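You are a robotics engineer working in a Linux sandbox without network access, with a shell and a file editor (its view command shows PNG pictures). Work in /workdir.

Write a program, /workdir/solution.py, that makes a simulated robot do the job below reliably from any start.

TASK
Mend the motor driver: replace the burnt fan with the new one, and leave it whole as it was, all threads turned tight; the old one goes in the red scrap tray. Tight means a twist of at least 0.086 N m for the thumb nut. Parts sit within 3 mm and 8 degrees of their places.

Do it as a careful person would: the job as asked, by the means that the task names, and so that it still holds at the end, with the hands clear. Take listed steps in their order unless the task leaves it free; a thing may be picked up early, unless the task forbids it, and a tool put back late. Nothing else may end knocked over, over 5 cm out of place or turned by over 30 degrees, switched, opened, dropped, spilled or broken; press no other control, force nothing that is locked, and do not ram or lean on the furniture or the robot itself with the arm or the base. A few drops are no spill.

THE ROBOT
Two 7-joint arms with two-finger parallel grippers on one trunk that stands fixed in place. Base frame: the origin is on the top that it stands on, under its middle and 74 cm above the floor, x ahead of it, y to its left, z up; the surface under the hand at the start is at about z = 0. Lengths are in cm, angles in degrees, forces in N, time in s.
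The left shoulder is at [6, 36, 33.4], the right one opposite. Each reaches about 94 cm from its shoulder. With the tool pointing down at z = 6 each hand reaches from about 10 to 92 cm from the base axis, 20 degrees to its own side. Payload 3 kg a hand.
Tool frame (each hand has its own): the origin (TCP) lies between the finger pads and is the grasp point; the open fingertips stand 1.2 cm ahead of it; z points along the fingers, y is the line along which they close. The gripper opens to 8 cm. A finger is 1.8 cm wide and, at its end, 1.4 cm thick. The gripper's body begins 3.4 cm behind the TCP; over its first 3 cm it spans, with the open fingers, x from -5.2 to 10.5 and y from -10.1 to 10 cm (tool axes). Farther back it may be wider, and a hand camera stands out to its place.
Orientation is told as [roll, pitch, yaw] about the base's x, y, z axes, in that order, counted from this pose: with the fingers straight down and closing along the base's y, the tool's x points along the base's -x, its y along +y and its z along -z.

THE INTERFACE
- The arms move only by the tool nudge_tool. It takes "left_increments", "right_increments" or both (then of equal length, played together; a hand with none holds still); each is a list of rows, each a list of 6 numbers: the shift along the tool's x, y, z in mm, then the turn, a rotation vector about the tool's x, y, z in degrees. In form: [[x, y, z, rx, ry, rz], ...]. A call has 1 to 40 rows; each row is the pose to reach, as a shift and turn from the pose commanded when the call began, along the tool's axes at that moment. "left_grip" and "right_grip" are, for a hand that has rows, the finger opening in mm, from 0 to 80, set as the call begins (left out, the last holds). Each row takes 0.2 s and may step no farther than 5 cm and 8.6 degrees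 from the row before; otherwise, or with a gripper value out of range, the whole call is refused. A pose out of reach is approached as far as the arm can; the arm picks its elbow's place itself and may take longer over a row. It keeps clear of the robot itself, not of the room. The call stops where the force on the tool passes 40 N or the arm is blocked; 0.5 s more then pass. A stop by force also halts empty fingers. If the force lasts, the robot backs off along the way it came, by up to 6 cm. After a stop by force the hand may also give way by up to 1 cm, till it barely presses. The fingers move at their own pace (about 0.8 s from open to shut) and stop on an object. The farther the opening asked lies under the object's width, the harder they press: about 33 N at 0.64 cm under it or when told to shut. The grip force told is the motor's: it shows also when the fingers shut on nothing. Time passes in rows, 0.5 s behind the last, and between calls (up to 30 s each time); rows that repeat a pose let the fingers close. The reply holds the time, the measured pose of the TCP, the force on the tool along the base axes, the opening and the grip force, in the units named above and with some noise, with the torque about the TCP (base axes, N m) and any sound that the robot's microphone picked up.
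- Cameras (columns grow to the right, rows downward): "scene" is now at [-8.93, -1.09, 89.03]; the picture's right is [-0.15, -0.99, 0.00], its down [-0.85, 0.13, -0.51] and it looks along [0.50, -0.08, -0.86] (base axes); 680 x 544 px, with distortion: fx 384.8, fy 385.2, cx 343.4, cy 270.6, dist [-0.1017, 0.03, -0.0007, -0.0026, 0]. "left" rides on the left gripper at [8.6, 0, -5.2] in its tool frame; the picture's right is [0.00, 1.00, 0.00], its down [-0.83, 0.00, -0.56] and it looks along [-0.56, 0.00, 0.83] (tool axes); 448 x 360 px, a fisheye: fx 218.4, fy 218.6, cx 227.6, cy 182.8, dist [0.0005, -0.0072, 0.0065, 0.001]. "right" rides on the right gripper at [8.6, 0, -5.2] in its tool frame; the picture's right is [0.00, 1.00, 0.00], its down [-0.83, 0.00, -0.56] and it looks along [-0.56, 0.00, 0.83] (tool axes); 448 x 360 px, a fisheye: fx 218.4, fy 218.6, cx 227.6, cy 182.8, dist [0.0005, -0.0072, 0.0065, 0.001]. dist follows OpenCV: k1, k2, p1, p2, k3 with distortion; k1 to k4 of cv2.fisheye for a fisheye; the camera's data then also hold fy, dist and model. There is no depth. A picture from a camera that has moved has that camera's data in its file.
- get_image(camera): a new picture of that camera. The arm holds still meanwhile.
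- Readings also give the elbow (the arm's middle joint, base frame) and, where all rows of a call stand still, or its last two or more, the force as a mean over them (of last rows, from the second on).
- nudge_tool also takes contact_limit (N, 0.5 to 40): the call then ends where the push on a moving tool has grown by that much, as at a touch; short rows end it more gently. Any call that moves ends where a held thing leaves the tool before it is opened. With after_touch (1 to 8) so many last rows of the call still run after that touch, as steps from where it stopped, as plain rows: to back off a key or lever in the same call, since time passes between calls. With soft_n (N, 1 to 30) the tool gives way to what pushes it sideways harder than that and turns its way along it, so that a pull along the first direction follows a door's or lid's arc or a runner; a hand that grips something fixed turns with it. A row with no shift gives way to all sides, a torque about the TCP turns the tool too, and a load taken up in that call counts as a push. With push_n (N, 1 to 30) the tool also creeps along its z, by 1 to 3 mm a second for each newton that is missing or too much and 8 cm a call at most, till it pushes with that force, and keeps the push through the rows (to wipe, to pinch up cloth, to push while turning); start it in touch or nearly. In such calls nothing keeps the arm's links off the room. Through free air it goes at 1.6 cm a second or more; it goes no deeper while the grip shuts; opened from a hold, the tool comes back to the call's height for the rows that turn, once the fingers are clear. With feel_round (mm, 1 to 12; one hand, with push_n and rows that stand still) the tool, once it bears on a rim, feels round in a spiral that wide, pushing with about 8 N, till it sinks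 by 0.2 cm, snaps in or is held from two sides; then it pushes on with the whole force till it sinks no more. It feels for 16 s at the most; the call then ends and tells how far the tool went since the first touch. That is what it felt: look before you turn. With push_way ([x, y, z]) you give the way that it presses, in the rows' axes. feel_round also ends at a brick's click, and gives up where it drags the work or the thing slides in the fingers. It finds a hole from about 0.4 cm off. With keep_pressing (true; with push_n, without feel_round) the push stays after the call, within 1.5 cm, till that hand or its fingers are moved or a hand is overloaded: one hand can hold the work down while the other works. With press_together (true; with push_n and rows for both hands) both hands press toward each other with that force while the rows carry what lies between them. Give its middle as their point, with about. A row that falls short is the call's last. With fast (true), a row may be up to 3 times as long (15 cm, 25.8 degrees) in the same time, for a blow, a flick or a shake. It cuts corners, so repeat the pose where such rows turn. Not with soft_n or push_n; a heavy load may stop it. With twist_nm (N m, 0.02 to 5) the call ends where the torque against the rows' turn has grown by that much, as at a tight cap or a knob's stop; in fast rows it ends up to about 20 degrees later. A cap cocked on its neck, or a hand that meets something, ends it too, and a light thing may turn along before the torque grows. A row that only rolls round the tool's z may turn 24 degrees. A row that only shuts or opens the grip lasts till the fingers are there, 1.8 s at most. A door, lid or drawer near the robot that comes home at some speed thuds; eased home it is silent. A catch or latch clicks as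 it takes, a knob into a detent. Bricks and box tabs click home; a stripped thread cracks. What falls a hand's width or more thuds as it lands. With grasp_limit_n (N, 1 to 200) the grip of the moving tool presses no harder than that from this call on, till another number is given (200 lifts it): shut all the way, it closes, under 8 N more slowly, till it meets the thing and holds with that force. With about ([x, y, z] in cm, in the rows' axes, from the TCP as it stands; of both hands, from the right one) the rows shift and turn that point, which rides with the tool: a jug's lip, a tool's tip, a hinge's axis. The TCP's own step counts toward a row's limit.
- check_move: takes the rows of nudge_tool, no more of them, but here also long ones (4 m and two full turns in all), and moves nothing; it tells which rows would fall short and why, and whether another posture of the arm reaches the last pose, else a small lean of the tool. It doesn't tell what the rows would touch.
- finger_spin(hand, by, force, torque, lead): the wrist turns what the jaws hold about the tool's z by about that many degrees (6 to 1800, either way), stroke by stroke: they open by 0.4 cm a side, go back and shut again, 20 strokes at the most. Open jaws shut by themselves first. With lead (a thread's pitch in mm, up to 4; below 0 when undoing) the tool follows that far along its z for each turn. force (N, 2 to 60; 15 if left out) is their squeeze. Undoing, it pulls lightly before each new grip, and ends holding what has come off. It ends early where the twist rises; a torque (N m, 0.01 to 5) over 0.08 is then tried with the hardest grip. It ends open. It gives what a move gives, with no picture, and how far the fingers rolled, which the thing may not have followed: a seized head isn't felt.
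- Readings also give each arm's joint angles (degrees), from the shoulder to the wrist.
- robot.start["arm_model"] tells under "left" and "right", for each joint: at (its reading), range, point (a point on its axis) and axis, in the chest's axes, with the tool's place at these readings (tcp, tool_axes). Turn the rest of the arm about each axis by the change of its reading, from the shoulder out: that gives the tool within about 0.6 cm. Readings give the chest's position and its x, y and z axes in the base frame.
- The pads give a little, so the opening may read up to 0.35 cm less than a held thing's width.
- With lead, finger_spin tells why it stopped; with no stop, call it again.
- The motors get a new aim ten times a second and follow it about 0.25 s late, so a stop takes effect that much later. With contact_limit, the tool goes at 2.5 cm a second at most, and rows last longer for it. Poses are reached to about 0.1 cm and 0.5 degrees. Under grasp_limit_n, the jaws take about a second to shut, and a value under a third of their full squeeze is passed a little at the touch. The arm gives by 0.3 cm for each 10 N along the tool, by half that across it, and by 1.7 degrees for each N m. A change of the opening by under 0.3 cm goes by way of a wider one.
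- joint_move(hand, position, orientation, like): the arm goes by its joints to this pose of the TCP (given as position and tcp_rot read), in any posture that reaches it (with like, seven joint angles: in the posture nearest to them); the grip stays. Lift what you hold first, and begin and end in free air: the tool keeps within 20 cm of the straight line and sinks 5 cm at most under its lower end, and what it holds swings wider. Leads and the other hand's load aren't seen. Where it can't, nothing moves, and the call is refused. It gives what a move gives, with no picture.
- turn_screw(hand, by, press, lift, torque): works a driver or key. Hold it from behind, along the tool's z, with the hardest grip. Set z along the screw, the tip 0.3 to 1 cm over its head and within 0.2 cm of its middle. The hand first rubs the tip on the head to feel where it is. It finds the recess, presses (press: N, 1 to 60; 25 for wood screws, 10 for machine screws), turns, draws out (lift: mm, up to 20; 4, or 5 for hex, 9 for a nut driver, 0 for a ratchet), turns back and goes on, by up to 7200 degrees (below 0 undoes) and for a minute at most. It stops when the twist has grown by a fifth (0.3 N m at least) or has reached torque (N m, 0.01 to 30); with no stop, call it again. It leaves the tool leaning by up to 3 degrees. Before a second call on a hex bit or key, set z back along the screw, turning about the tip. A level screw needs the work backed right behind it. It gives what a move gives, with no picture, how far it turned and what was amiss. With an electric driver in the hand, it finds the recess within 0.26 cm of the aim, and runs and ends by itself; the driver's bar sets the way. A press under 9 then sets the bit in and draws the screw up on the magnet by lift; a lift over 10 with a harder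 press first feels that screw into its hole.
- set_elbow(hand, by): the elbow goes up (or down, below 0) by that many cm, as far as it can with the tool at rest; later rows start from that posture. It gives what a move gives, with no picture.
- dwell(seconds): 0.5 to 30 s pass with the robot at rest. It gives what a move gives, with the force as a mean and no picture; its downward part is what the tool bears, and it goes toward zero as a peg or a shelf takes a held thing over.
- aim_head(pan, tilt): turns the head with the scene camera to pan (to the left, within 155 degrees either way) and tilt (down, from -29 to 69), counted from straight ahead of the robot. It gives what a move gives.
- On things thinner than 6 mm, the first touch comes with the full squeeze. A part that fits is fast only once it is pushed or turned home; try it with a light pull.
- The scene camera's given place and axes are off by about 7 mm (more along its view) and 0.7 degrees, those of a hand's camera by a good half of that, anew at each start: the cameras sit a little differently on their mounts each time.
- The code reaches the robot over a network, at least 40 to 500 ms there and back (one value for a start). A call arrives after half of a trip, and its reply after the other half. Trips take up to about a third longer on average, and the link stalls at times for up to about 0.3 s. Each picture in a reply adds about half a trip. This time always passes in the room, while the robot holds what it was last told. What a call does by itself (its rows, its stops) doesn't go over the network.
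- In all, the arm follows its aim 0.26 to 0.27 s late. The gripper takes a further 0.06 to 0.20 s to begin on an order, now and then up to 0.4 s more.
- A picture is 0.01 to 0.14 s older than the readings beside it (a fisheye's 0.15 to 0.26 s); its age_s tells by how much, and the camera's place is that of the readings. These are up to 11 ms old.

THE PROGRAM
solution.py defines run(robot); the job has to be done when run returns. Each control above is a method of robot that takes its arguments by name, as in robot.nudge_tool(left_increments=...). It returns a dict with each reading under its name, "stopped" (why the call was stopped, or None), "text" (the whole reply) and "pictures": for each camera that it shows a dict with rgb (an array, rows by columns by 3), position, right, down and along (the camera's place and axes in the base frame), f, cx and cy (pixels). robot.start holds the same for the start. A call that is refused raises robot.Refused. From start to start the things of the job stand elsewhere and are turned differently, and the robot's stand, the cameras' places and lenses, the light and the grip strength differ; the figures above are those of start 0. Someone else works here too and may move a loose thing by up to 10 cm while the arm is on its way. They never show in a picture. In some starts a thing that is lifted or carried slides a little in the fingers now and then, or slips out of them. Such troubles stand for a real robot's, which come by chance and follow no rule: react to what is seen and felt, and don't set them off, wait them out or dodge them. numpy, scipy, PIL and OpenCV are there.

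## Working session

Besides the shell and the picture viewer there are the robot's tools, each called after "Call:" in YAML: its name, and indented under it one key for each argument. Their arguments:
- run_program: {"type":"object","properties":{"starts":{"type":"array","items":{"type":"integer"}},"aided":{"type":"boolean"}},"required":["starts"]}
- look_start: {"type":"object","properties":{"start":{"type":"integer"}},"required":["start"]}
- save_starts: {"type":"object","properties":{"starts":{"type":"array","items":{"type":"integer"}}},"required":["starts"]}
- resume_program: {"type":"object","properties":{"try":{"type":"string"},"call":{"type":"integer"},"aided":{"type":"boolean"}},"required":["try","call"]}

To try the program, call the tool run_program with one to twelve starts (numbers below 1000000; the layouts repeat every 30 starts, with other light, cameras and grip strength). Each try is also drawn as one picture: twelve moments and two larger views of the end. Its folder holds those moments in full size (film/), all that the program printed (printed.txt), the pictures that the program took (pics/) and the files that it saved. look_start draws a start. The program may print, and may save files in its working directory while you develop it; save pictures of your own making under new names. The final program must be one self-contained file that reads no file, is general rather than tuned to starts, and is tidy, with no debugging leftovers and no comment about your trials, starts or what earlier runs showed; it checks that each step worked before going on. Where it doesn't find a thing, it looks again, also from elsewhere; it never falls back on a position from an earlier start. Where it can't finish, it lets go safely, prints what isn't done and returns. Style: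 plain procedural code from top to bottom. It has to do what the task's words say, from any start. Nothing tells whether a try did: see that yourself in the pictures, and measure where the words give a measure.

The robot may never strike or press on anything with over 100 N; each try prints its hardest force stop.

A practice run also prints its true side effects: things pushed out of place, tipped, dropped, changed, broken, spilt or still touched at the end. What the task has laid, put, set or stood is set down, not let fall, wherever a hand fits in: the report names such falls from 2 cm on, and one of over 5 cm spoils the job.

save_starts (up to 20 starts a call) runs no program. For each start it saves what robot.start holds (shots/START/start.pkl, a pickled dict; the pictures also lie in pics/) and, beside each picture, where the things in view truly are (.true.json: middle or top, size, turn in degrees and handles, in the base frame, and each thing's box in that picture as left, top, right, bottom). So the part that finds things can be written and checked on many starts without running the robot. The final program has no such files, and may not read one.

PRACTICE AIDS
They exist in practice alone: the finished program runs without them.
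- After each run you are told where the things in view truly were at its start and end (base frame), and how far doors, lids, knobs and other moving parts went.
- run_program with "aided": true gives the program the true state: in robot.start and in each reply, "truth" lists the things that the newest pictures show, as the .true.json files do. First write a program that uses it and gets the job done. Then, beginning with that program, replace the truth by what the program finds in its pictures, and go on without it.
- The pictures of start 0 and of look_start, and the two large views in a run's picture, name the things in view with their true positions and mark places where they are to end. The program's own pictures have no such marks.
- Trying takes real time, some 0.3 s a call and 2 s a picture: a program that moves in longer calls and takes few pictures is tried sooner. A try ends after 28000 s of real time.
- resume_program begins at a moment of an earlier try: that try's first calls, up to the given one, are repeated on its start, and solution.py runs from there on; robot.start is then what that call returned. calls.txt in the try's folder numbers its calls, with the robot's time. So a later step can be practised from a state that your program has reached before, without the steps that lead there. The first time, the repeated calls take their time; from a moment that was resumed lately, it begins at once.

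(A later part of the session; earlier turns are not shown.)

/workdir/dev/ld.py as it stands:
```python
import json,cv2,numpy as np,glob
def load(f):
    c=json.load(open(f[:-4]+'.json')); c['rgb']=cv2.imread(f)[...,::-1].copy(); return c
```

View /tmp/a.png

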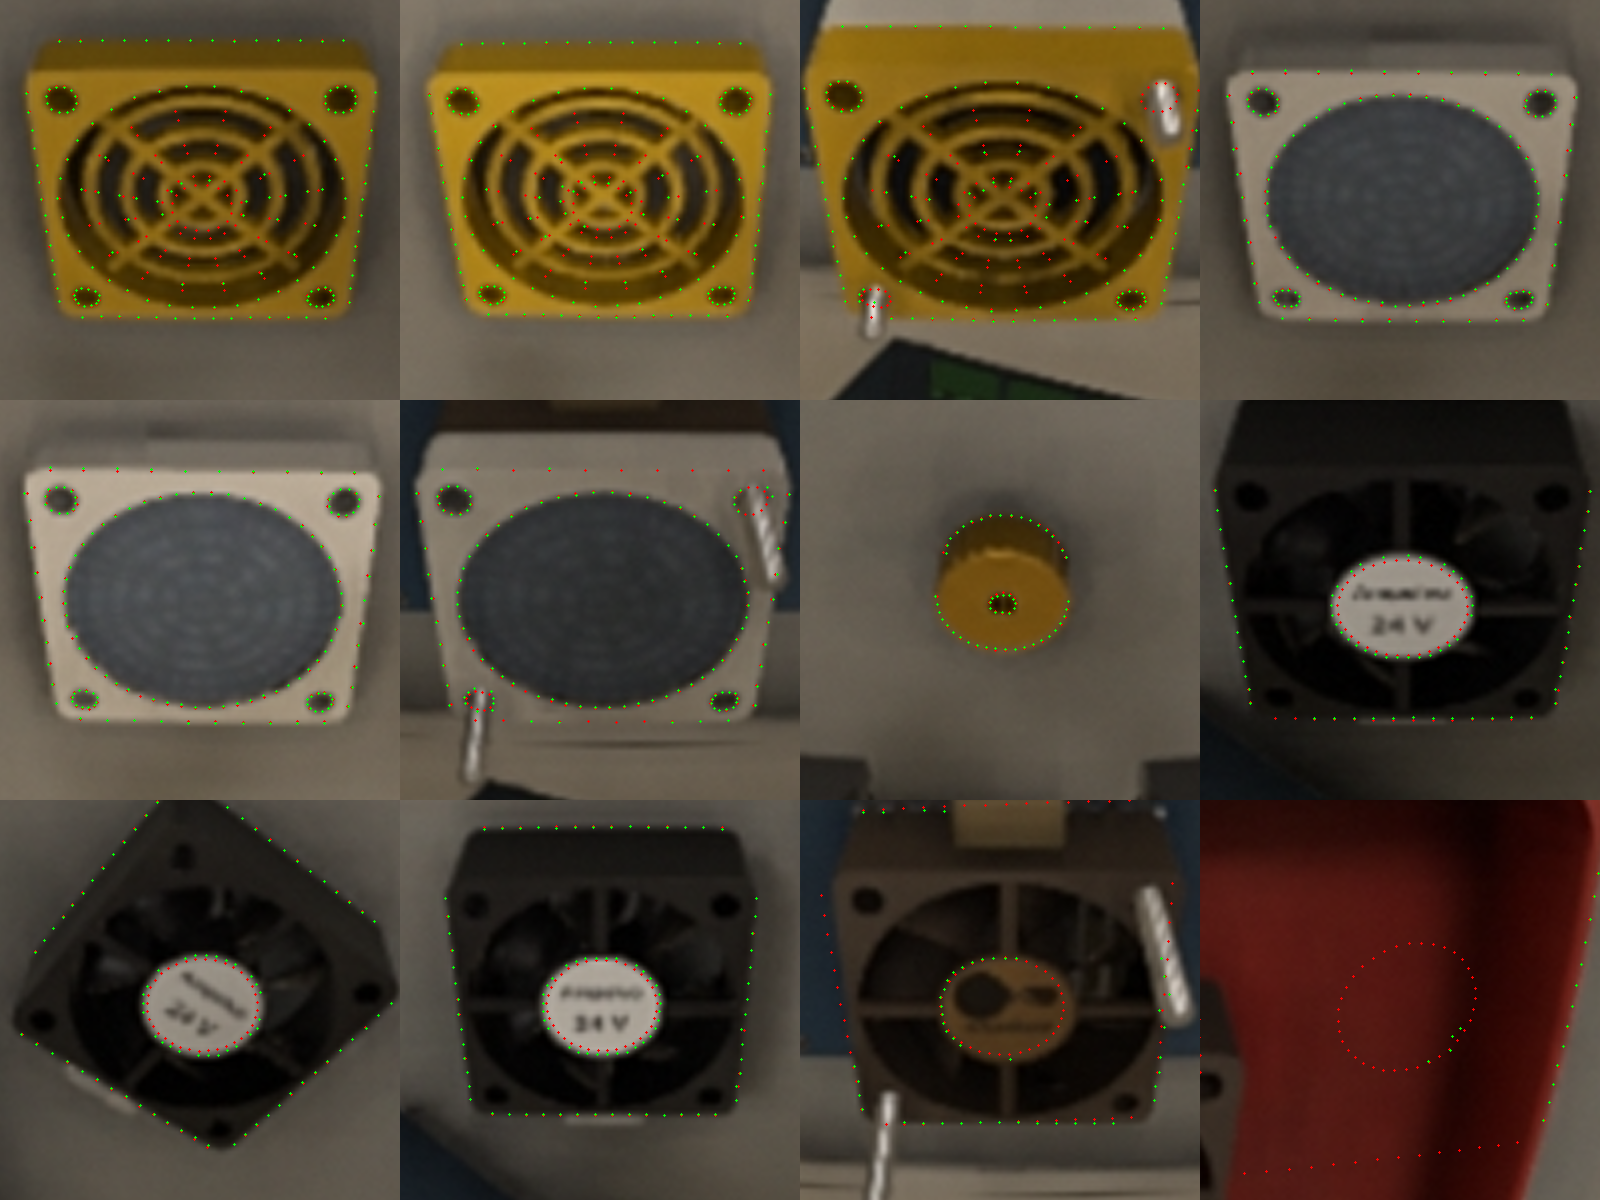

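```bash
cd /workdir && ls . src dev runs && cat src/1_head.py src/2_vision.py
```

```text
.:
dev
pics
runs
shots
solution.py
src
start0

dev:
base.py
cal.py
cal2.py
cam0.pkl
geo.py
h.py
kin.py
lay.py
ld.py
mont.py
orthos.py
t1.py
t2.py
vis.py

runs:
003_start0
004_start0
005_start0
006_start0
007_start0
008_start0
009_start0
010_start0
011_start0
012_start0
013_start0
014_start10
014_start2
014_start24
014_start7
015_start24

src:
1_head.py
2_vision.py
"""Replace the burnt fan of the motor driver and leave the driver whole.

Lengths are in cm and angles in degrees. Poses are 4 x 4 matrices in the base frame.
A part's pose lies in the middle of its underside; a fan's plug points along its -x.
The driver's pose lies on the table, under the middle of its fan stack.
A hand's pose lies in the TCP, with z up along the wrist and the camera on its -x side.
"""
import itertools

import cv2
import numpy as np
from numpy.linalg import inv, norm
from scipy.optimize import least_squares
from scipy.spatial.transform import Rotation


class Setback(Exception):
    """A step did not work out and has to be begun again."""


# ---------------------------------------------------------------- geometry

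def frame(x=0.0, y=0.0, z=0.0, yaw=0.0, pitch=0.0, roll=0.0):
    pose = np.eye(4)
    pose[:3, :3] = Rotation.from_euler("ZYX", [yaw, pitch, roll], degrees=True).as_matrix()
    pose[:3, 3] = x, y, z
    return pose


def apply(pose, points):
    return np.asarray(points, float) @ pose[:3, :3].T + pose[:3, 3]


def raised(pose, by):
    return frame(z=by) @ pose


def at_height(pose, z):
    return raised(pose, z - pose[2, 3])


def wrapped(angle):
    return (angle + 180) % 360 - 180


def yaw_of(pose):
    return np.degrees(np.arctan2(-pose[0, 1], pose[1, 1]))


def tilt_of(pose):
    return np.degrees(np.arccos(np.clip(pose[2, 2], -1, 1)))


def apart(a, b):
    """Level distance between two poses."""
    return norm(a[:2, 3] - b[:2, 3])


def turn_between(a, b):
    return np.degrees(Rotation.from_matrix(a[:3, :3].T @ b[:3, :3]).magnitude())


def lattice(*axes):
    return np.stack(np.meshgrid(*axes, indexing="ij"), -1).reshape(-1, len(axes)).astype(float)


def steps(half, step):
    count = int(round(half / step))
    return np.arange(-count, count + 1) * step


# ---------------------------------------------------------------- what the things look like
# A shape is a list of edge points: place (3), outward normal (3), the colour weights by which
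# the inside exceeds the outside (3), and how far the outline drops where that side is in view.

LIGHT = np.array([1, 1, 1]) / 3
YELLOW = np.array([0.5, 0.5, -1])
BLUE = np.array([-1, 0, 1])
RED = np.array([1, -1, 0])


def edge_points(xy, normals, z, colour, depth):
    n = len(xy)
    return np.c_[xy, np.zeros(n) + z, normals, np.zeros(n), np.tile(colour, (n, 1)), np.full(n, depth)]


def circle(x, y, z, radius, count, colour, depth=0.0):
    angle = (np.arange(count) + 0.5) * 2 * np.pi / count
    out = np.c_[np.cos(angle), np.sin(angle)]
    return edge_points(out * radius + [x, y], out, z, colour, depth)


def rectangle(x, y, z, half_x, half_y, count, colour, depth=0.0):
    along, one = np.linspace(-0.85, 0.85, count), np.ones(count)
    xy = np.r_[np.c_[one, along], np.c_[-one, along], np.c_[along, one], np.c_[along, -one]]
    normals = np.repeat([[1, 0], [-1, 0], [0, 1], [0, -1]], count, 0)
    return edge_points(xy * [half_x, half_y] + [x, y], normals, z, colour, depth)


def corner_holes(z, colour):
    return np.vstack([circle(x, y, z, 0.23, 12, colour) for x, y in lattice([-2, 2], [-2, 2])])


def guard_shape():
    rings = [circle(0, 0, 0.9, radius + side * 0.08, 16, side * YELLOW / 0.3)
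             for radius in (0.55, 1.15, 1.75) for side in (-1, 1)]
    return np.vstack([rectangle(0, 0, 0.9, 2.495, 2.495, 14, YELLOW / 0.5, 0.86), corner_holes(0.9, -LIGHT / 0.3),
                      circle(0, 0, 0.9, 2.235, 36, -LIGHT / 0.25)] + rings)


def nut_shape():
    return np.r_[circle(0, 0, 1.4, 0.99, 40, YELLOW / 0.35, 0.9), circle(0, 0, 1.4, 0.207, 12, -LIGHT / 0.2)]


def filter_shape():
    return np.r_[circle(0, 0, 0.9, 2.15, 56, -LIGHT / 0.8 + BLUE / 0.6), corner_holes(0.9, -LIGHT / 0.35),
                 rectangle(0, 0, 0.9, 2.49, 2.49, 10, LIGHT / 0.3)]


def fan_shape(label):
    return np.r_[rectangle(0, 0, 2, 2.5, 2.5, 14, -LIGHT / 0.35, 2), circle(0, 0, 2, 0.95, 36, label)]


def driver_shape():
    box = rectangle(-0.82, 2.515, 3.45, 4.96, 7.44, 24, BLUE / 0.2, 3.4)
    box[box[:, 3] < 0, 9] = 2.0
    return box


def stack_shape():
    """Guard and nuts as they sit on the whole driver."""
    guard = guard_shape()[:140]
    guard = guard[guard[:, 0] * guard[:, 1] > 0] + np.eye(10)[2] * SEAT["guard"]
    return np.vstack([guard] + [circle(x, y, 10.2, 0.207, 16, -LIGHT / 0.25) for x, y in STUDS.values()])


def leaflet_shape():
    across, up = np.linspace(-20, 20, 21), np.linspace(0.03, 0.7, 12)
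    foot = edge_points(np.c_[0 * across, across], np.tile([-1, 0], (21, 1)), 0.2, LIGHT / 0.25, 0)
    sides = [edge_points(np.c_[13.6 * up, 0 * up + 21 * side], np.tile([0, side], (12, 1)), 26.5 * up, LIGHT / 0.25, 0)
             for side in (-1, 1)]
    panel = rectangle(3.4, -12.2, 0, 2.2, 6.9, 6, -LIGHT / 0.6)
    panel[:, 2] = panel[:, 0] * 26.5 / 13.6
    return np.vstack([foot, panel] + sides)


STUDS = {"near nut": (-2, 2), "far nut": (2, -2)}
STUD_TIP = 9.6
LID = 3.55
TRAY_FLOOR = 0.4
TRAYS = {"scrap tray": (6.25, 7.0, 3.0), "spares tray": (6.25, 6.25, 1.4)}
SEAT = {"burnt fan": 5.0, "new fan": 5.0, "filter": 7.0, "guard": 7.9, "near nut": 8.8, "far nut": 8.8}
HEIGHT = {"burnt fan": 2.0, "new fan": 2.0, "filter": 0.9, "guard": 0.9, "near nut": 1.4, "far nut": 1.4}
WIDTH = {name: 2.0 if name in STUDS else 5.0 for name in SEAT}
FANS = ("burnt fan", "new fan")
SHAPES = {
    "guard": guard_shape(), "filter": filter_shape(), "near nut": nut_shape(), "far nut": nut_shape(),
    "new fan": fan_shape(LIGHT / 0.6), "burnt fan": fan_shape(np.array([1, 0, -0.7]) / 0.15),
    "driver": driver_shape(), "leaflet": leaflet_shape(),
    "scrap tray": rectangle(0, 0, 3, 6.25, 7, 14, RED / 0.3, 3),
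    "spares tray": rectangle(0, 0, 1.4, 6.25, 6.25, 14, BLUE / 0.45, 1.4),
}

readings = {}     # the robot's latest readings
places = {}       # pose of each thing that stands or lies free
mounted = []      # parts that sit on the driver
held = {}         # name, hand and pose in the hand of the part that is being carried
cameras = {}      # correction of each camera's given pose, and the reference view of the driver's lid


# ---------------------------------------------------------------- finding shapes in pictures

def prepared(pic, camera):
    """The picture with colours relative to the table's grey and with the camera's corrected pose."""
    rgb = pic["rgb"].astype(np.float32)
    high, low = rgb.max(2), rgb.min(2)
    grey = np.median(rgb[(high > 45) & (low > 0.65 * high)], axis=0)
    image = rgb / grey
    if pic["model"] == "fisheye":
        rows, columns = np.indices(high.shape)
        image[np.hypot(columns - pic["cx"], rows - pic["cy"]) > 0.48 * high.shape[1]] = np.nan
    place = np.eye(4)
    place[:3, :3] = Rotation.from_matrix(np.c_[pic["right"], pic["down"], pic["along"]]).as_matrix()
    place[:3, 3] = pic["position"]
    return dict(pic, image=image, place=place @ cameras.get(camera, np.eye(4)))


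def pixels(pic, points):
    """Pixel positions of points that are given in the camera's frame."""
    x, y, z = np.moveaxis(points, -1, 0)
    k = pic["dist"]
    if pic["model"] == "fisheye":
        r = np.hypot(x, y) + 1e-9
        a = np.arctan2(r, z)
        s = a * (1 + a**2 * (k[0] + a**2 * (k[1] + a**2 * (k[2] + a**2 * k[3])))) / r
        u, v = x * s, y * s
    else:
        a, b = x / np.maximum(z, 1.0), y / np.maximum(z, 1.0)
        r = a * a + b * b
        s = 1 + r * (k[0] + r * (k[1] + r * k[4]))
        u = a * s + 2 * k[2] * a * b + k[3] * (r + 2 * a * a)
        v = b * s + 2 * k[3] * a * b + k[2] * (r + 2 * b * b)
    return np.stack([pic["f"] * u + pic["cx"], pic["fy"] * v + pic["cy"]], -1)


def colours_at(pic, uv):
    return cv2.remap(pic["image"], uv.astype(np.float32), None, cv2.INTER_LINEAR, borderValue=(np.nan,) * 3)


def colours(pic, points, pose=np.eye(4)):
    """Colours at a two-dimensional array of points that are given in the frame of pose."""
    return colours_at(pic, pixels(pic, apply(inv(pic["place"]) @ pose, points)))


def outline(shape, eye):
    """The shape's points as they are seen from eye, which is given in the shape's frame."""
    points = np.broadcast_to(shape[:, :3], eye.shape[:-1] + (len(shape), 3)).copy()
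    points[..., 2] -= (((eye[..., None, :] - points) * shape[:, 3:6]).sum(-1) > 0) * shape[:, 9]
    return points


def scores(pic, shape, poses, gap):
    """How well the shape's edges show at each pose, up to 1."""
    turns, spots = poses[:, :3, :3], poses[:, None, :3, 3]
    points = outline(shape, ((pic["place"][:3, 3] - spots) @ turns)[:, 0])
    inner, outer = (colours(pic, (points + side * shape[:, 3:6]) @ turns.transpose(0, 2, 1) + spots)
                    for side in (-gap, gap))
    return np.nan_to_num(((inner - outer) * shape[:, 6:9]).sum(2)).clip(-0.5, 1).mean(1)


def pixel_size(pic, point):
    return norm(point - pic["place"][:3, 3]) / pic["f"]


def score(pic, shape, pose):
    return scores(pic, shape, pose[None], 1.6 * pixel_size(pic, pose[:3, 3]))[0]


def best_pose(pic, shape, spots, turns, gap):
    """The best of all poses that join one of the spots with one of the turns."""
    sparse = shape[np.linspace(0, len(shape) - 1, 23).astype(int)]
    kept = []
    for turn, start in itertools.product(turns, range(0, len(spots), 8000)):
        poses = np.tile(turn, (len(spots[start:start + 8000]), 1, 1))
        poses[:, :3, 3] += spots[start:start + 8000]
        kept.append(poses[np.argsort(-scores(pic, sparse, poses, gap))[:40]])
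    kept = np.concatenate(kept)
    return kept[scores(pic, shape, kept, gap).argmax()]


def edges_near(pic, shape, seen, reach):
    """Edges within reach pixels of the shape's points; seen is the shape's pose in the camera's frame."""
    points = outline(shape, inv(seen)[:3, 3])
    uv = pixels(pic, apply(seen, points))
    along = pixels(pic, apply(seen, points + 0.01 * np.cross([0, 0, 1], shape[:, 3:6]))) - uv
    out = np.c_[-along[:, 1], along[:, 0]] / norm(along, axis=1)[:, None]
    out *= np.sign(((pixels(pic, apply(seen, points + 0.01 * shape[:, 3:6])) - uv) * out).sum(1))[:, None]
    offsets = steps(reach + 1, 0.5)
    profile = (colours_at(pic, uv[:, None] + out[:, None] * offsets[:, None]) * shape[:, None, 6:9]).sum(2)
    fall = np.nan_to_num(profile[:, :-3] - profile[:, 3:])
    peak = (fall * (1 - 0.3 * np.abs(offsets[:-3] + 0.75) / reach)).argmax(1).clip(1, fall.shape[1] - 2)
    before, top, after = (fall[np.arange(len(shape)), peak + i] for i in (-1, 0, 1))
    bend = np.minimum(before - 2 * top + after, -1e-6)
    good = (top > 0.2) & (np.abs(before - after) < -2 * bend)
    uv = uv + out * (offsets[peak] + 0.75 + 0.25 * (before - after) / bend)[:, None]
    return points[good], uv[good], out[good], np.minimum(top[good] / 0.7, 1)


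def solved(pics, edges, seen_at, x, spread, tolerance):
    """Robust least squares for the parameters x, which are expected to lie within spread of zero."""
    def misses(x):
        return np.concatenate([((uv - pixels(pic, apply(seen_at(x, pic), points))) * out).sum(1)
                               for pic, (points, uv, out, _) in zip(pics, edges)])

    strength = np.concatenate([found[3] for found in edges])
    prior = np.diag(1 / np.maximum(spread, 1e-4) ** 2)
    for _ in range(4):
        miss = misses(x)
        slope = np.array([(misses(x + change) - miss) / 1e-3 for change in 1e-3 * np.eye(len(x))])
        weighted = slope * strength**2 / (1 + (miss / tolerance) ** 2)
        x = x - np.linalg.solve(weighted @ slope.T + prior, weighted @ miss + prior @ x)
    return x


FLAT = (1, 1, 0, 10, 0, 0)


def fitted(pic, shape, pose, spread=FLAT, reaches=(5, 3, 2, 1.5)):
    """Refine a pose by the shape's edges; spread is the freedom in x, y, z, yaw, pitch and roll."""
    def seen_at(x, pic):
        return inv(pic["place"]) @ pose @ frame(*x)

    x = np.zeros(6)
    for reach in reaches:
        x = solved([pic], [edges_near(pic, shape, seen_at(x, pic), reach)], seen_at, x, spread, reach / 3.5)
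    return pose @ frame(*x)


def found(pic, shape, spots, yaws, step):
    """Search for an upright shape; gives its pose and its score."""
    size = pixel_size(pic, spots.mean(0))
    pose = best_pose(pic, shape, spots, [frame(yaw=yaw) for yaw in yaws], max(step, 1.6 * size))
    pose = fitted(pic, shape, pose, reaches=(float(np.clip(round(1.5 * step / size), 2, 6)), 2, 1.5))
    return pose, score(pic, shape, pose)


def around(pose, half, step):
    return lattice(steps(half, step), steps(half, step), [0]) + pose[:3, 3]


def with_plug(pic, pose):
    """The fan's pose, turned in quarter turns so that its plug points along -x."""
    plug = lattice([-3.15, -2.95], [-0.4, 0, 0.4], [1.6])
    patches = np.array([plug, plug + [0, 1.7, 0], plug - [0, 1.7, 0]])
    options = [pose @ frame(yaw=yaw) for yaw in (0, 90, 180, 270)]
    lights = np.nan_to_num([(colours(pic, patches, option) @ LIGHT).mean(1) for option in options])
    return options[np.argmax(lights[:, 0] - lights[:, 1:].mean(1))]


def lid_print(pic, driver):
    """The lettering on the driver's lid, seen from straight above at 20 pixels per cm."""
    xs, ys = np.arange(-5.5, 3.9, 0.05), np.arange(3.3, 9.75, 0.05)
    red = np.nan_to_num(colours(pic, lattice(xs, ys, [LID]).reshape(len(xs), len(ys), 3), driver)[..., 0])
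    return red - cv2.GaussianBlur(red, (0, 0), 10)


def aligned_by_lid(pic, driver):
    """Refine the driver's pose by laying its lettering on the reference view; None if they don't match."""
    try:
        likeness, warp = cv2.findTransformECC(cameras["lid"], lid_print(pic, driver),
                                              np.eye(2, 3, dtype=np.float32), cv2.MOTION_EUCLIDEAN)
    except cv2.error:
        return None
    if likeness < 0.75:
        return None
    shift = frame(0.05 * warp[1, 2], 0.05 * warp[0, 2], 0, np.degrees(np.arctan2(warp[0, 1], warp[0, 0])))
    return driver @ frame(-5.5, 3.3) @ shift @ frame(5.5, -3.3)
```

```bash
cd /workdir && cat dev/h.py dev/t2.py dev/kin.py dev/cal2.py; cat solution.py
```

```text
import sys,glob,json,pickle,time; sys.path.insert(0,'/workdir/dev')
for f in sorted(glob.glob('/workdir/src/[0-9]_*.py')): exec(compile(open(f).read(),f,'exec'))
from ld import load
from lay import lay
np.set_printoptions(suppress=True,linewidth=200)
def vec(T): return np.r_[T[:3,3],Rotation.from_matrix(T[:3,:3]).as_euler('ZYX',degrees=True)]
def draw(pic,shape,pose,sc=3,im=None,edges=True):
    if im is None: im=cv2.resize(pic['rgb'][...,::-1],None,fx=sc,fy=sc,interpolation=cv2.INTER_CUBIC)
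    seen=inv(pic['place'])@pose
    for u in pixels(pic,apply(seen,outline(shape,inv(seen)[:3,3]))): cv2.circle(im,tuple(np.round((u+0.5)*sc-0.5).astype(int).tolist()),1,(0,0,255),-1)
    if edges:
        for u in edges_near(pic,shape,seen,1.5)[1]: cv2.circle(im,tuple(np.round((u+0.5)*sc-0.5).astype(int).tolist()),1,(0,255,0),-1)
    return im
def crop(pic,shape,pose,sc=3,half=200,**k):
    im=draw(pic,shape,pose,sc,**k); u=(pixels(pic,apply(inv(pic['place'])@pose,shape[:,:3])).mean(0)*sc).astype(int)
    im=cv2.copyMakeBorder(im,half,half,half,half,0); u=np.clip(u,0,[im.shape[1]-2*half,im.shape[0]-2*half]); return im[u[1]:u[1]+2*half,u[0]:u[0]+2*half].copy()
def sheet(ims,cols,out='/tmp/a.png'):
    ims=list(ims)
    while len(ims)%cols: ims.append(ims[0]*0)
    cv2.imwrite(out,np.vstack([np.hstack(ims[i:i+cols]) for i in range(0,len(ims),cols)]))
exec(open('dev/h.py').read())
pics=[prepared(load(f'runs/004_start0/pics/{n}_left.png'),'left') for n in ('004','008','011','014','018','021','025')]
sh=stack_shape(); D=frame(27.1,-3.7)
E=[]
for p in pics:
    T,s=found(p,sh,around(D,1.2,0.1),[0],0.1); T=fitted(p,sh,T,(.5,.5,.5,2,1,1),(3,2)); E.append(edges_near(p,sh,inv(p['place'])@T,1.5))
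at=lambda x,p: inv(p['place']@frame(*x[3:]))@D@frame(x[0],x[1],0,x[2])
sp=np.array([1,1,2,.4,.4,.4,.5,.5,.5]); x=solved(pics,E,at,np.zeros(9),sp,5); x=solved(pics,E,at,x,sp,.5); print(x.round(3))
cameras['left']=frame(*x[3:]); pickle.dump(cameras,open('dev/cam0.pkl','wb'))
ims=[]
for f,name,c,z in (('008/092','guard',(40.1,32.6),0),('010/206','guard',(40.1,32.6),0),('008/069','guard',(27.1,-3.7),7.9),('008/118','filter',(40,44.1),0),('010/186','filter',(40,44.1),0),('008/095','filter',(27.1,-3.7),7),('008/066','near nut',(32.1,13.8),0),('009/168','new fan',(21.6,12),0),('004/031','new fan',(21.6,12),0),('004/033','new fan',(21.6,12),0),('008/122','burnt fan',(27.1,-3.7),5),('008/150','burnt fan',(26.2,-28.9),0.4)):
    p=prepared(load('runs/%s_start0/pics/%s_left.png'%tuple(f.split('/'))),'left'); S=SHAPES[name]
    t=time.time(); T,s=found(p,S,around(frame(*c,z),10,0.25),range(-45,45,9),0.25); t=time.time()-t
    if name in FANS: T=with_plug(p,T)
    T2=fitted(p,S,T,(1,1,1,5,5,5),(2,1.5))
    print(f,name,vec(T).round(2),'s %.2f t %.1f'%(s,t),'free',vec(inv(T)@T2).round(2)); ims.append(crop(p,S,T,4))
sheet(ims,4)
from scipy.optimize import least_squares
def fk(m,q):
    R=np.eye(3); p=np.zeros(3)
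    for pt,ax,a0,a in zip(m['point'],m['axis'],m['at'],q):
        T=Rot.from_rotvec(np.array(ax)*np.radians(a-a0)).as_matrix()
        p=p+R@(np.array(pt)-T@pt); R=R@T
    return p+R@m['tcp']+[0,0,33.4], R@np.array(m['tool_axes']).T
def ik(m,h,p,R,yaw):
    sg=-1 if h=='left' else 1
    az=np.degrees(np.arctan2(p[1]-m['point'][0][1],p[0]-6))
    q0=np.array([sg*az,10,0,120,0,50,sg*(az-yaw)]); lo,hi=np.array(m['range']).T
    def res(q):
        a,B=fk(m,q); return np.r_[a-p,Rot.from_matrix(B@R.T).as_rotvec(degrees=True),0.01*q[2]]
    s=least_squares(res,np.clip(q0,lo+1,hi-1),bounds=(lo,hi))
    return s.x,np.linalg.norm(s.fun[:6])
def jm(robot,h,p,yaw,pitch=0):
    R=ori(yaw,pitch); q,e=ik(robot.start['arm_model'][h],h,np.array(p,float),R,yaw)
    t0=S['time_s']
    try: r=note(robot.joint_move(hand=h,position=[float(v) for v in p],orientation=[0,pitch,(yaw+180)%360-180],like=[float(v) for v in q]))
    except robot.Refused as x:
        print('REFUSED',h,p,yaw,pitch,x,q.round(),round(e,2)); return
    CMD[h]=(np.array(p,float),R)
    print('jm',h,np.round(p,2),yaw,pitch,'dt %.1f'%(r['time_s']-t0),'err',((pose(h)[0]-p)*10).round(1),Rot.from_matrix(pose(h)[1]@R.T).as_rotvec(degrees=True).round(1),'like',q.round(),'e %.2f'%e,'got',np.round(r[h+'_joint angles']),r[h+'_elbow'],extra(r))
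    return r
import sys; sys.path.insert(0,'dev')
from cal import *
import cal
def model(g):
    G={}
    r=rectangle((g['b']+g['f'])/2,(g['l']+g['r'])/2,g['top'],(g['b']-g['f'])/2,(g['l']-g['r'])/2,24,BLUE/0.15)
    for i,n in enumerate(('back','front','left','right')): G[n]=r[i*24:i*24+24]
    G['screw']=np.vstack([circle(x,y,g['sz'],g['sr'],8,-BLUE/0.15) for x in (g['sf'],g['sb']) for y in (g['sl'],g['srr'])])
    G['ghole']=np.r_[circle(2,2,8.8,g['gh'],16,-LIGHT/0.35),circle(-2,-2,8.8,g['gh'],16,-LIGHT/0.35)]
    G['nhole']=np.r_[circle(-2,2,g['nz'],g['nh'],16,-LIGHT/0.3),circle(2,-2,g['nz'],g['nh'],16,-LIGHT/0.3)]
    o=rectangle(0,0,8.8,g['go'],g['go'],14,YELLOW/0.5,g['gd']); G['gout']=o[o[:,0]*o[:,1]>0]
    o=circle(0,0,8.8,g['op'],48,-LIGHT/0.3); G['open']=o[o[:,0]*o[:,1]>0]
    return G
g=dict(b=4.2,f=-5.8,l=10,r=-5,top=3.5,gh=0.225,nh=0.2,nz=10.2,go=2.5,op=2.25,gd=0.9,sz=3.5,sr=0.22,sf=-5.3,sb=3.7,sl=9.5,srr=-4.5)
K=list(g)
sets=[]
for s in (2,7,10,24):
    for h in ('left','right'):
        pics=[prepare(load(f)) for f in sorted(glob.glob(f'runs/014_start{s}/pics/*{h}.png'))[1:]]
        x,found,at=calib(pics,np.vstack(list(model(g).values())),lay(s)['stack']); sets.append([s,h,pics,x,at])
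sp=np.array([1,1,2,.4,.4,.4,.5,.5,.5])
for it in range(4):
    G=model(g); shape=np.vstack(list(G.values())); lab=np.concatenate([[k]*len(v) for k,v in G.items()])
    A=[];B=[];shs=[np.vstack(list(model({**g,k:g[k]+1e-3}).values())) for k in K]
    for n,(s,h,pics,x,at) in enumerate(sets):
        for p in pics:
            T=at(x,p); f=match(p,shape,T,2); m=misses(p,f,T); w=f[3]/np.sqrt(1+(m/0.4)**2)
            J=np.zeros((len(m),len(K)+9*len(sets)))
            for j,sh in enumerate(shs): J[:,j]=(misses(p,(outline(sh,inv(T)[:3,3])[f[4]],)+f[1:],T)-m)/1e-3
            for j in range(9): J[:,len(K)+9*n+j]=(misses(p,f,at(x+1e-3*np.eye(9)[j],p))-m)/1e-3
            A.append(np.clip(J,-100,100)*w[:,None]);B.append(-m*w)
    d=np.linalg.lstsq(np.vstack(A),np.concatenate(B),rcond=None)[0]
    for j,k in enumerate(K): g[k]+=d[j]
    for n in range(len(sets)): sets[n][3]=sets[n][3]+d[len(K)+9*n:][:9]
    print({k:round(float(v),3) for k,v in g.items()})
for s,h,pics,x,at in sets:
    found=[match(p,shape,at(x,p),1.5) for p in pics]
    m=np.concatenate([misses(p,f,at(x,p)) for p,f in zip(pics,found)]); l=np.concatenate([lab[f[4]] for f in found])
    print(s,h,x.round(3),' '.join('%s %.2f/%.2f(%d)'%(k,np.median(m[l==k]),m[l==k].std(),(l==k).sum()) for k in G))
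    out=[]
    for sub in (np.isin(lab,['back','front','left','right','screw']),np.isin(lab,['ghole','gout','open'])):
        o=[]
        for p in pics:
            T=at(x,p); a2=lambda y,p:T@frame(y[0],y[1],0,y[2]); y=np.zeros(3)
            for r in (3,1.5): y=solve([p],[match(p,shape[sub],a2(y,p),r)],a2,y,np.array([1,1,2.]))
            o.append(y*[10,10,1])
        print('    ',' '.join('%5.2f,%5.2f,%5.2f|'%tuple(v) for v in o))
import numpy as np, cv2, json, pickle
from scipy.spatial.transform import Rotation as Rot
DOWN = np.diag([-1.0, 1.0, -1.0])
S = {}; CMD = {}; TRUTH = {}
def note(r):
    S.update({k: v for k, v in r.items() if k not in ('pictures',)})
    return r
def ori(yaw=0, pitch=0, roll=0):
    return Rot.from_euler('xyz', [roll, pitch, yaw], degrees=True).as_matrix() @ DOWN
def pose(h):
    return np.array(S[h + '_position'], float), Rot.from_euler('xyz', S[h + '_tcp_rot'], degrees=True).as_matrix() @ DOWN
def sync(h): CMD[h] = pose(h)
def rows_to(h, p, R, step=4.0, turn=8.0):
    if h not in CMD: sync(h)
    p0, R0 = CMD[h]
    d = R0.T @ (np.array(p) - p0) * 10
    rv = Rot.from_matrix(R0.T @ R).as_rotvec(degrees=True)
    n = int(max(1, np.ceil(np.linalg.norm(d) / (step * 10)), np.ceil(np.linalg.norm(rv) / turn)))
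    return [[float(v) for v in np.r_[d, rv] * (i + 1) / n] for i in range(n)]
def move(robot, h, p, R=None, grip=None, step=4.0, hold=1, quiet=False, **kw):
    if h not in CMD: sync(h)
    if R is None: R = CMD[h][1]
    p = np.array(p, float)
    rows = rows_to(h, p, R, step)
    rows += [rows[-1]] * hold
    a = {h + '_increments': rows}
    if grip is not None: a[h + '_grip'] = grip
    r = note(robot.nudge_tool(**a, **kw))
    CMD[h] = (p, R)
    if r['stopped'] or 'push_n' in kw or 'soft_n' in kw or np.linalg.norm(pose(h)[0] - p) > 0.25: sync(h)
    if not quiet: show(h, r, 'move->%s' % np.round(p, 2))
    return r
def show(h, r, tag=''):
    print(tag, 't', r['time_s'], r[h + '_position'], r[h + '_tcp_rot'], 'F', r[h + '_ft_force'], 'T', r[h + '_ft_torque'], 'gap', r[h + '_finger_gap'], r[h + '_finger_force'], extra(r))
def exact(robot, h, p, R=None, grip=None, n=3):
    p = np.array(p, float)
    if R is None: R = CMD[h][1]
    errs = []; rots = []
    for i in range(n):
        t = p + [0, 0, 0.25 * (n - i)]
        move(robot, h, t, R, grip if i == 0 else None, quiet=True)
        errs.append(pose(h)[0] - CMD[h][0]); rots.append(Rot.from_matrix(pose(h)[1] @ CMD[h][1].T).as_rotvec())
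    CMD[h] = (CMD[h][0] + np.median(errs, 0), Rot.from_rotvec(np.median(rots, 0)).as_matrix() @ CMD[h][1])
    return move(robot, h, p, R)
def grip(robot, h, g, **kw):
    r = note(robot.nudge_tool(**{h + '_increments': [[0] * 6] * 2, h + '_grip': g}, **kw)); show(h, r, 'grip %s' % g); return r
def extra(r):
    return ' / '.join(l for l in r['text'].split('\n') if not l.startswith(('left_', 'right_', 'chest', 'head', 'time_s', 'left joints', 'right joints')))
def pic(robot, c, tag=''):
    r = robot.get_image(camera=c)
    print('   pic', tag, ' '.join('%s%s y%s t%s;' % (t['name'], t.get('centre'), t.get('yaw'), t.get('tilt')) for t in r.get('truth', []) if 'tray' not in t['name'] and 'leafl' not in t['name'] and 'rotor' not in t['name']))
    TRUTH['last'] = r.get('truth', [])
    return r
def true(name, near=None):
    c = [t for t in TRUTH['last'] if t['name'] == name]
    if near is not None: c.sort(key=lambda t: np.linalg.norm(np.array(t['centre'][:2]) - near[:2]))
    return c[0]
def up(robot, h, z, **kw):
    p = CMD[h][0].copy(); p[2] = z
    return move(robot, h, p, **kw)
def turn(robot,h,yaw_from,yaw_to):
    n=int(np.ceil(abs(yaw_to-yaw_from)/120))
    for i in range(n): move(robot,h,CMD[h][0],ori(yaw_from+(yaw_to-yaw_from)*(i+1)/n),quiet=True)
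def brief(robot,h,name):
    r=robot.get_image(camera=h); TRUTH['last']=r['truth']
    print('   ',[(t['name'],t['centre'],t['yaw'],t['tilt']) for t in r['truth'] if t['name'] in (name,'motor driver')])
def roll(robot,h,deg,rate=24,hold=0,quiet=False,**kw):
    n=int(np.ceil(abs(deg)/rate))
    rows=[[0,0,0,0,0,deg*(i+1)/n] for i in range(n)]
    r=note(robot.nudge_tool(**{h+'_increments':rows+[rows[-1]]*hold},**kw))
    CMD[h]=(CMD[h][0],CMD[h][1]@Rot.from_euler('z',deg,degrees=True).as_matrix())
    if r['stopped']: sync(h)
    if not quiet: show(h,r,'roll %s'%deg)
    return r
def spot(robot,h,p,R,tol=0.035,n=12):
    p=np.array(p,float); log=[]
    for i in range(n):
        t=p+[0,0,0.2*(i%2)]
        move(robot,h,t,R,quiet=True,hold=0 if i else 1)
        e=pose(h)[0]-CMD[h][0]; log.append(np.round(e*10,1).tolist())
        er=Rot.from_matrix(pose(h)[1]@CMD[h][1].T).as_rotvec()
        if np.linalg.norm(pose(h)[0][:2]-p[:2])<tol and i: break
        g=1/(i+1.3)
        CMD[h]=(CMD[h][0]+g*e,Rot.from_rotvec(g*er).as_matrix()@CMD[h][1])
    print('spot',i+1,log,S[h+'_position'],S[h+'_tcp_rot'])
from scipy.optimize import least_squares
def fk(m,q):
    R=np.eye(3); p=np.zeros(3)
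    for pt,ax,a0,a in zip(m['point'],m['axis'],m['at'],q):
        T=Rot.from_rotvec(np.array(ax)*np.radians(a-a0)).as_matrix()
        p=p+R@(np.array(pt)-T@pt); R=R@T
    return p+R@m['tcp']+[0,0,33.4], R@np.array(m['tool_axes']).T
def ik(m,h,p,R,yaw):
    sg=-1 if h=='left' else 1
    az=np.degrees(np.arctan2(p[1]-m['point'][0][1],p[0]-6))
    q0=np.array([sg*az,10,0,120,0,50,sg*(az-yaw)]); lo,hi=np.array(m['range']).T
    def res(q):
        a,B=fk(m,q); return np.r_[a-p,Rot.from_matrix(B@R.T).as_rotvec(degrees=True),0.01*q[2]]
    s=least_squares(res,np.clip(q0,lo+1,hi-1),bounds=(lo,hi))
    return s.x,np.linalg.norm(s.fun[:6])
def jm(robot,h,p,yaw,pitch=0):
    R=ori(yaw,pitch); q,e=ik(robot.start['arm_model'][h],h,np.array(p,float),R,yaw)
    t0=S['time_s']
    try: r=note(robot.joint_move(hand=h,position=[float(v) for v in p],orientation=[0,pitch,(yaw+180)%360-180],like=[float(v) for v in q]))
    except robot.Refused as x:
        print('REFUSED',h,p,yaw,pitch,x,q.round(),round(e,2)); return
    CMD[h]=(np.array(p,float),R)
    print('jm',h,np.round(p,2),yaw,pitch,'dt %.1f'%(r['time_s']-t0),'err',((pose(h)[0]-p)*10).round(1),Rot.from_matrix(pose(h)[1]@R.T).as_rotvec(degrees=True).round(1),'like',q.round(),'e %.2f'%e,'got',np.round(r[h+'_joint angles']),r[h+'_elbow'],extra(r))
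    return r
def run(robot):
    note(robot.start)
    g=[t for t in robot.start['truth'] if t['name']=='fan guard'][0]['centre']; c=np.array([g[0],g[1],0])
    for h in ('left','right'):
        sync(h); up(robot,h,max(36,CMD[h][0][2]),quiet=True)
    jm(robot,'left',[42,44,36],0); jm(robot,'right',[45,-36,36],0)
    h='left'
    jm(robot,h,c+[0,0,34],0); jm(robot,h,c+[0,0,18],0); jm(robot,h,c+[0,0,13],-90); jm(robot,h,c+[0,0,13],-180); jm(robot,h,c+[0,0,13],0)
    for d in ([0.05,0,0],[0.1,0,0],[0.1,0.05,0],[0.1,0.1,0],[0.3,0.1,0],[0.3,0.1,-0.5],[0.32,0.1,-0.5],[2,2,-0.5]):
        jm(robot,h,c+[0,0,13]+d,0)
    r=note(robot.dwell(seconds=1)); show(h,r,'dwell')
    grip(robot,h,30)
    r=note(robot.nudge_tool(left_increments=[[0,0,-2,0,0,0]])); show(h,r,'up2')
    jm(robot,h,[40,35,13],0); jm(robot,h,[22,-22,13],-60); jm(robot,h,[22,-29,13],-60);jm(robot,h,[22,-29,4],-60);jm(robot,h,[22,-29,13],-60);jm(robot,h,c+[0,0,14],0);jm(robot,h,c+[0,0,34],0)
    jm(robot,h,[10,80,45],90)
    robot.get_image(camera='scene')
    h='right'
    jm(robot,h,c+[0,0,34],0);jm(robot,h,c+[0,0,16],90)
    for xy,pl in (((9,20.7),-41),((12.2,22.9),103),((14.3,18.9),-84),((13.8,17.4),-179),((16,21.5),-22),((20,22.1),-1),((21.2,23.4),165),((25.3,24.9),111)):
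        for k in range(2):
            yaw=(pl+180*k+59)%360-59
            for pitch in (0,15,-15,30,-30):
                if jm(robot,h,[xy[0],xy[1],14],yaw,pitch):
                    p0,R0=CMD[h]; d=R0.T@np.array([0,0,-122.])
                    t=robot.check_move(right_increments=[[float(v) for v in d]+[0,0,0]])['text']; print('     ',t)
                    if 'every' in t: break
    robot.get_image(camera='scene')
    jm(robot,h,c+[0,0,16],90);jm(robot,h,c+[0,0,34],0); jm(robot,'right',[45,-36,36],0)
```

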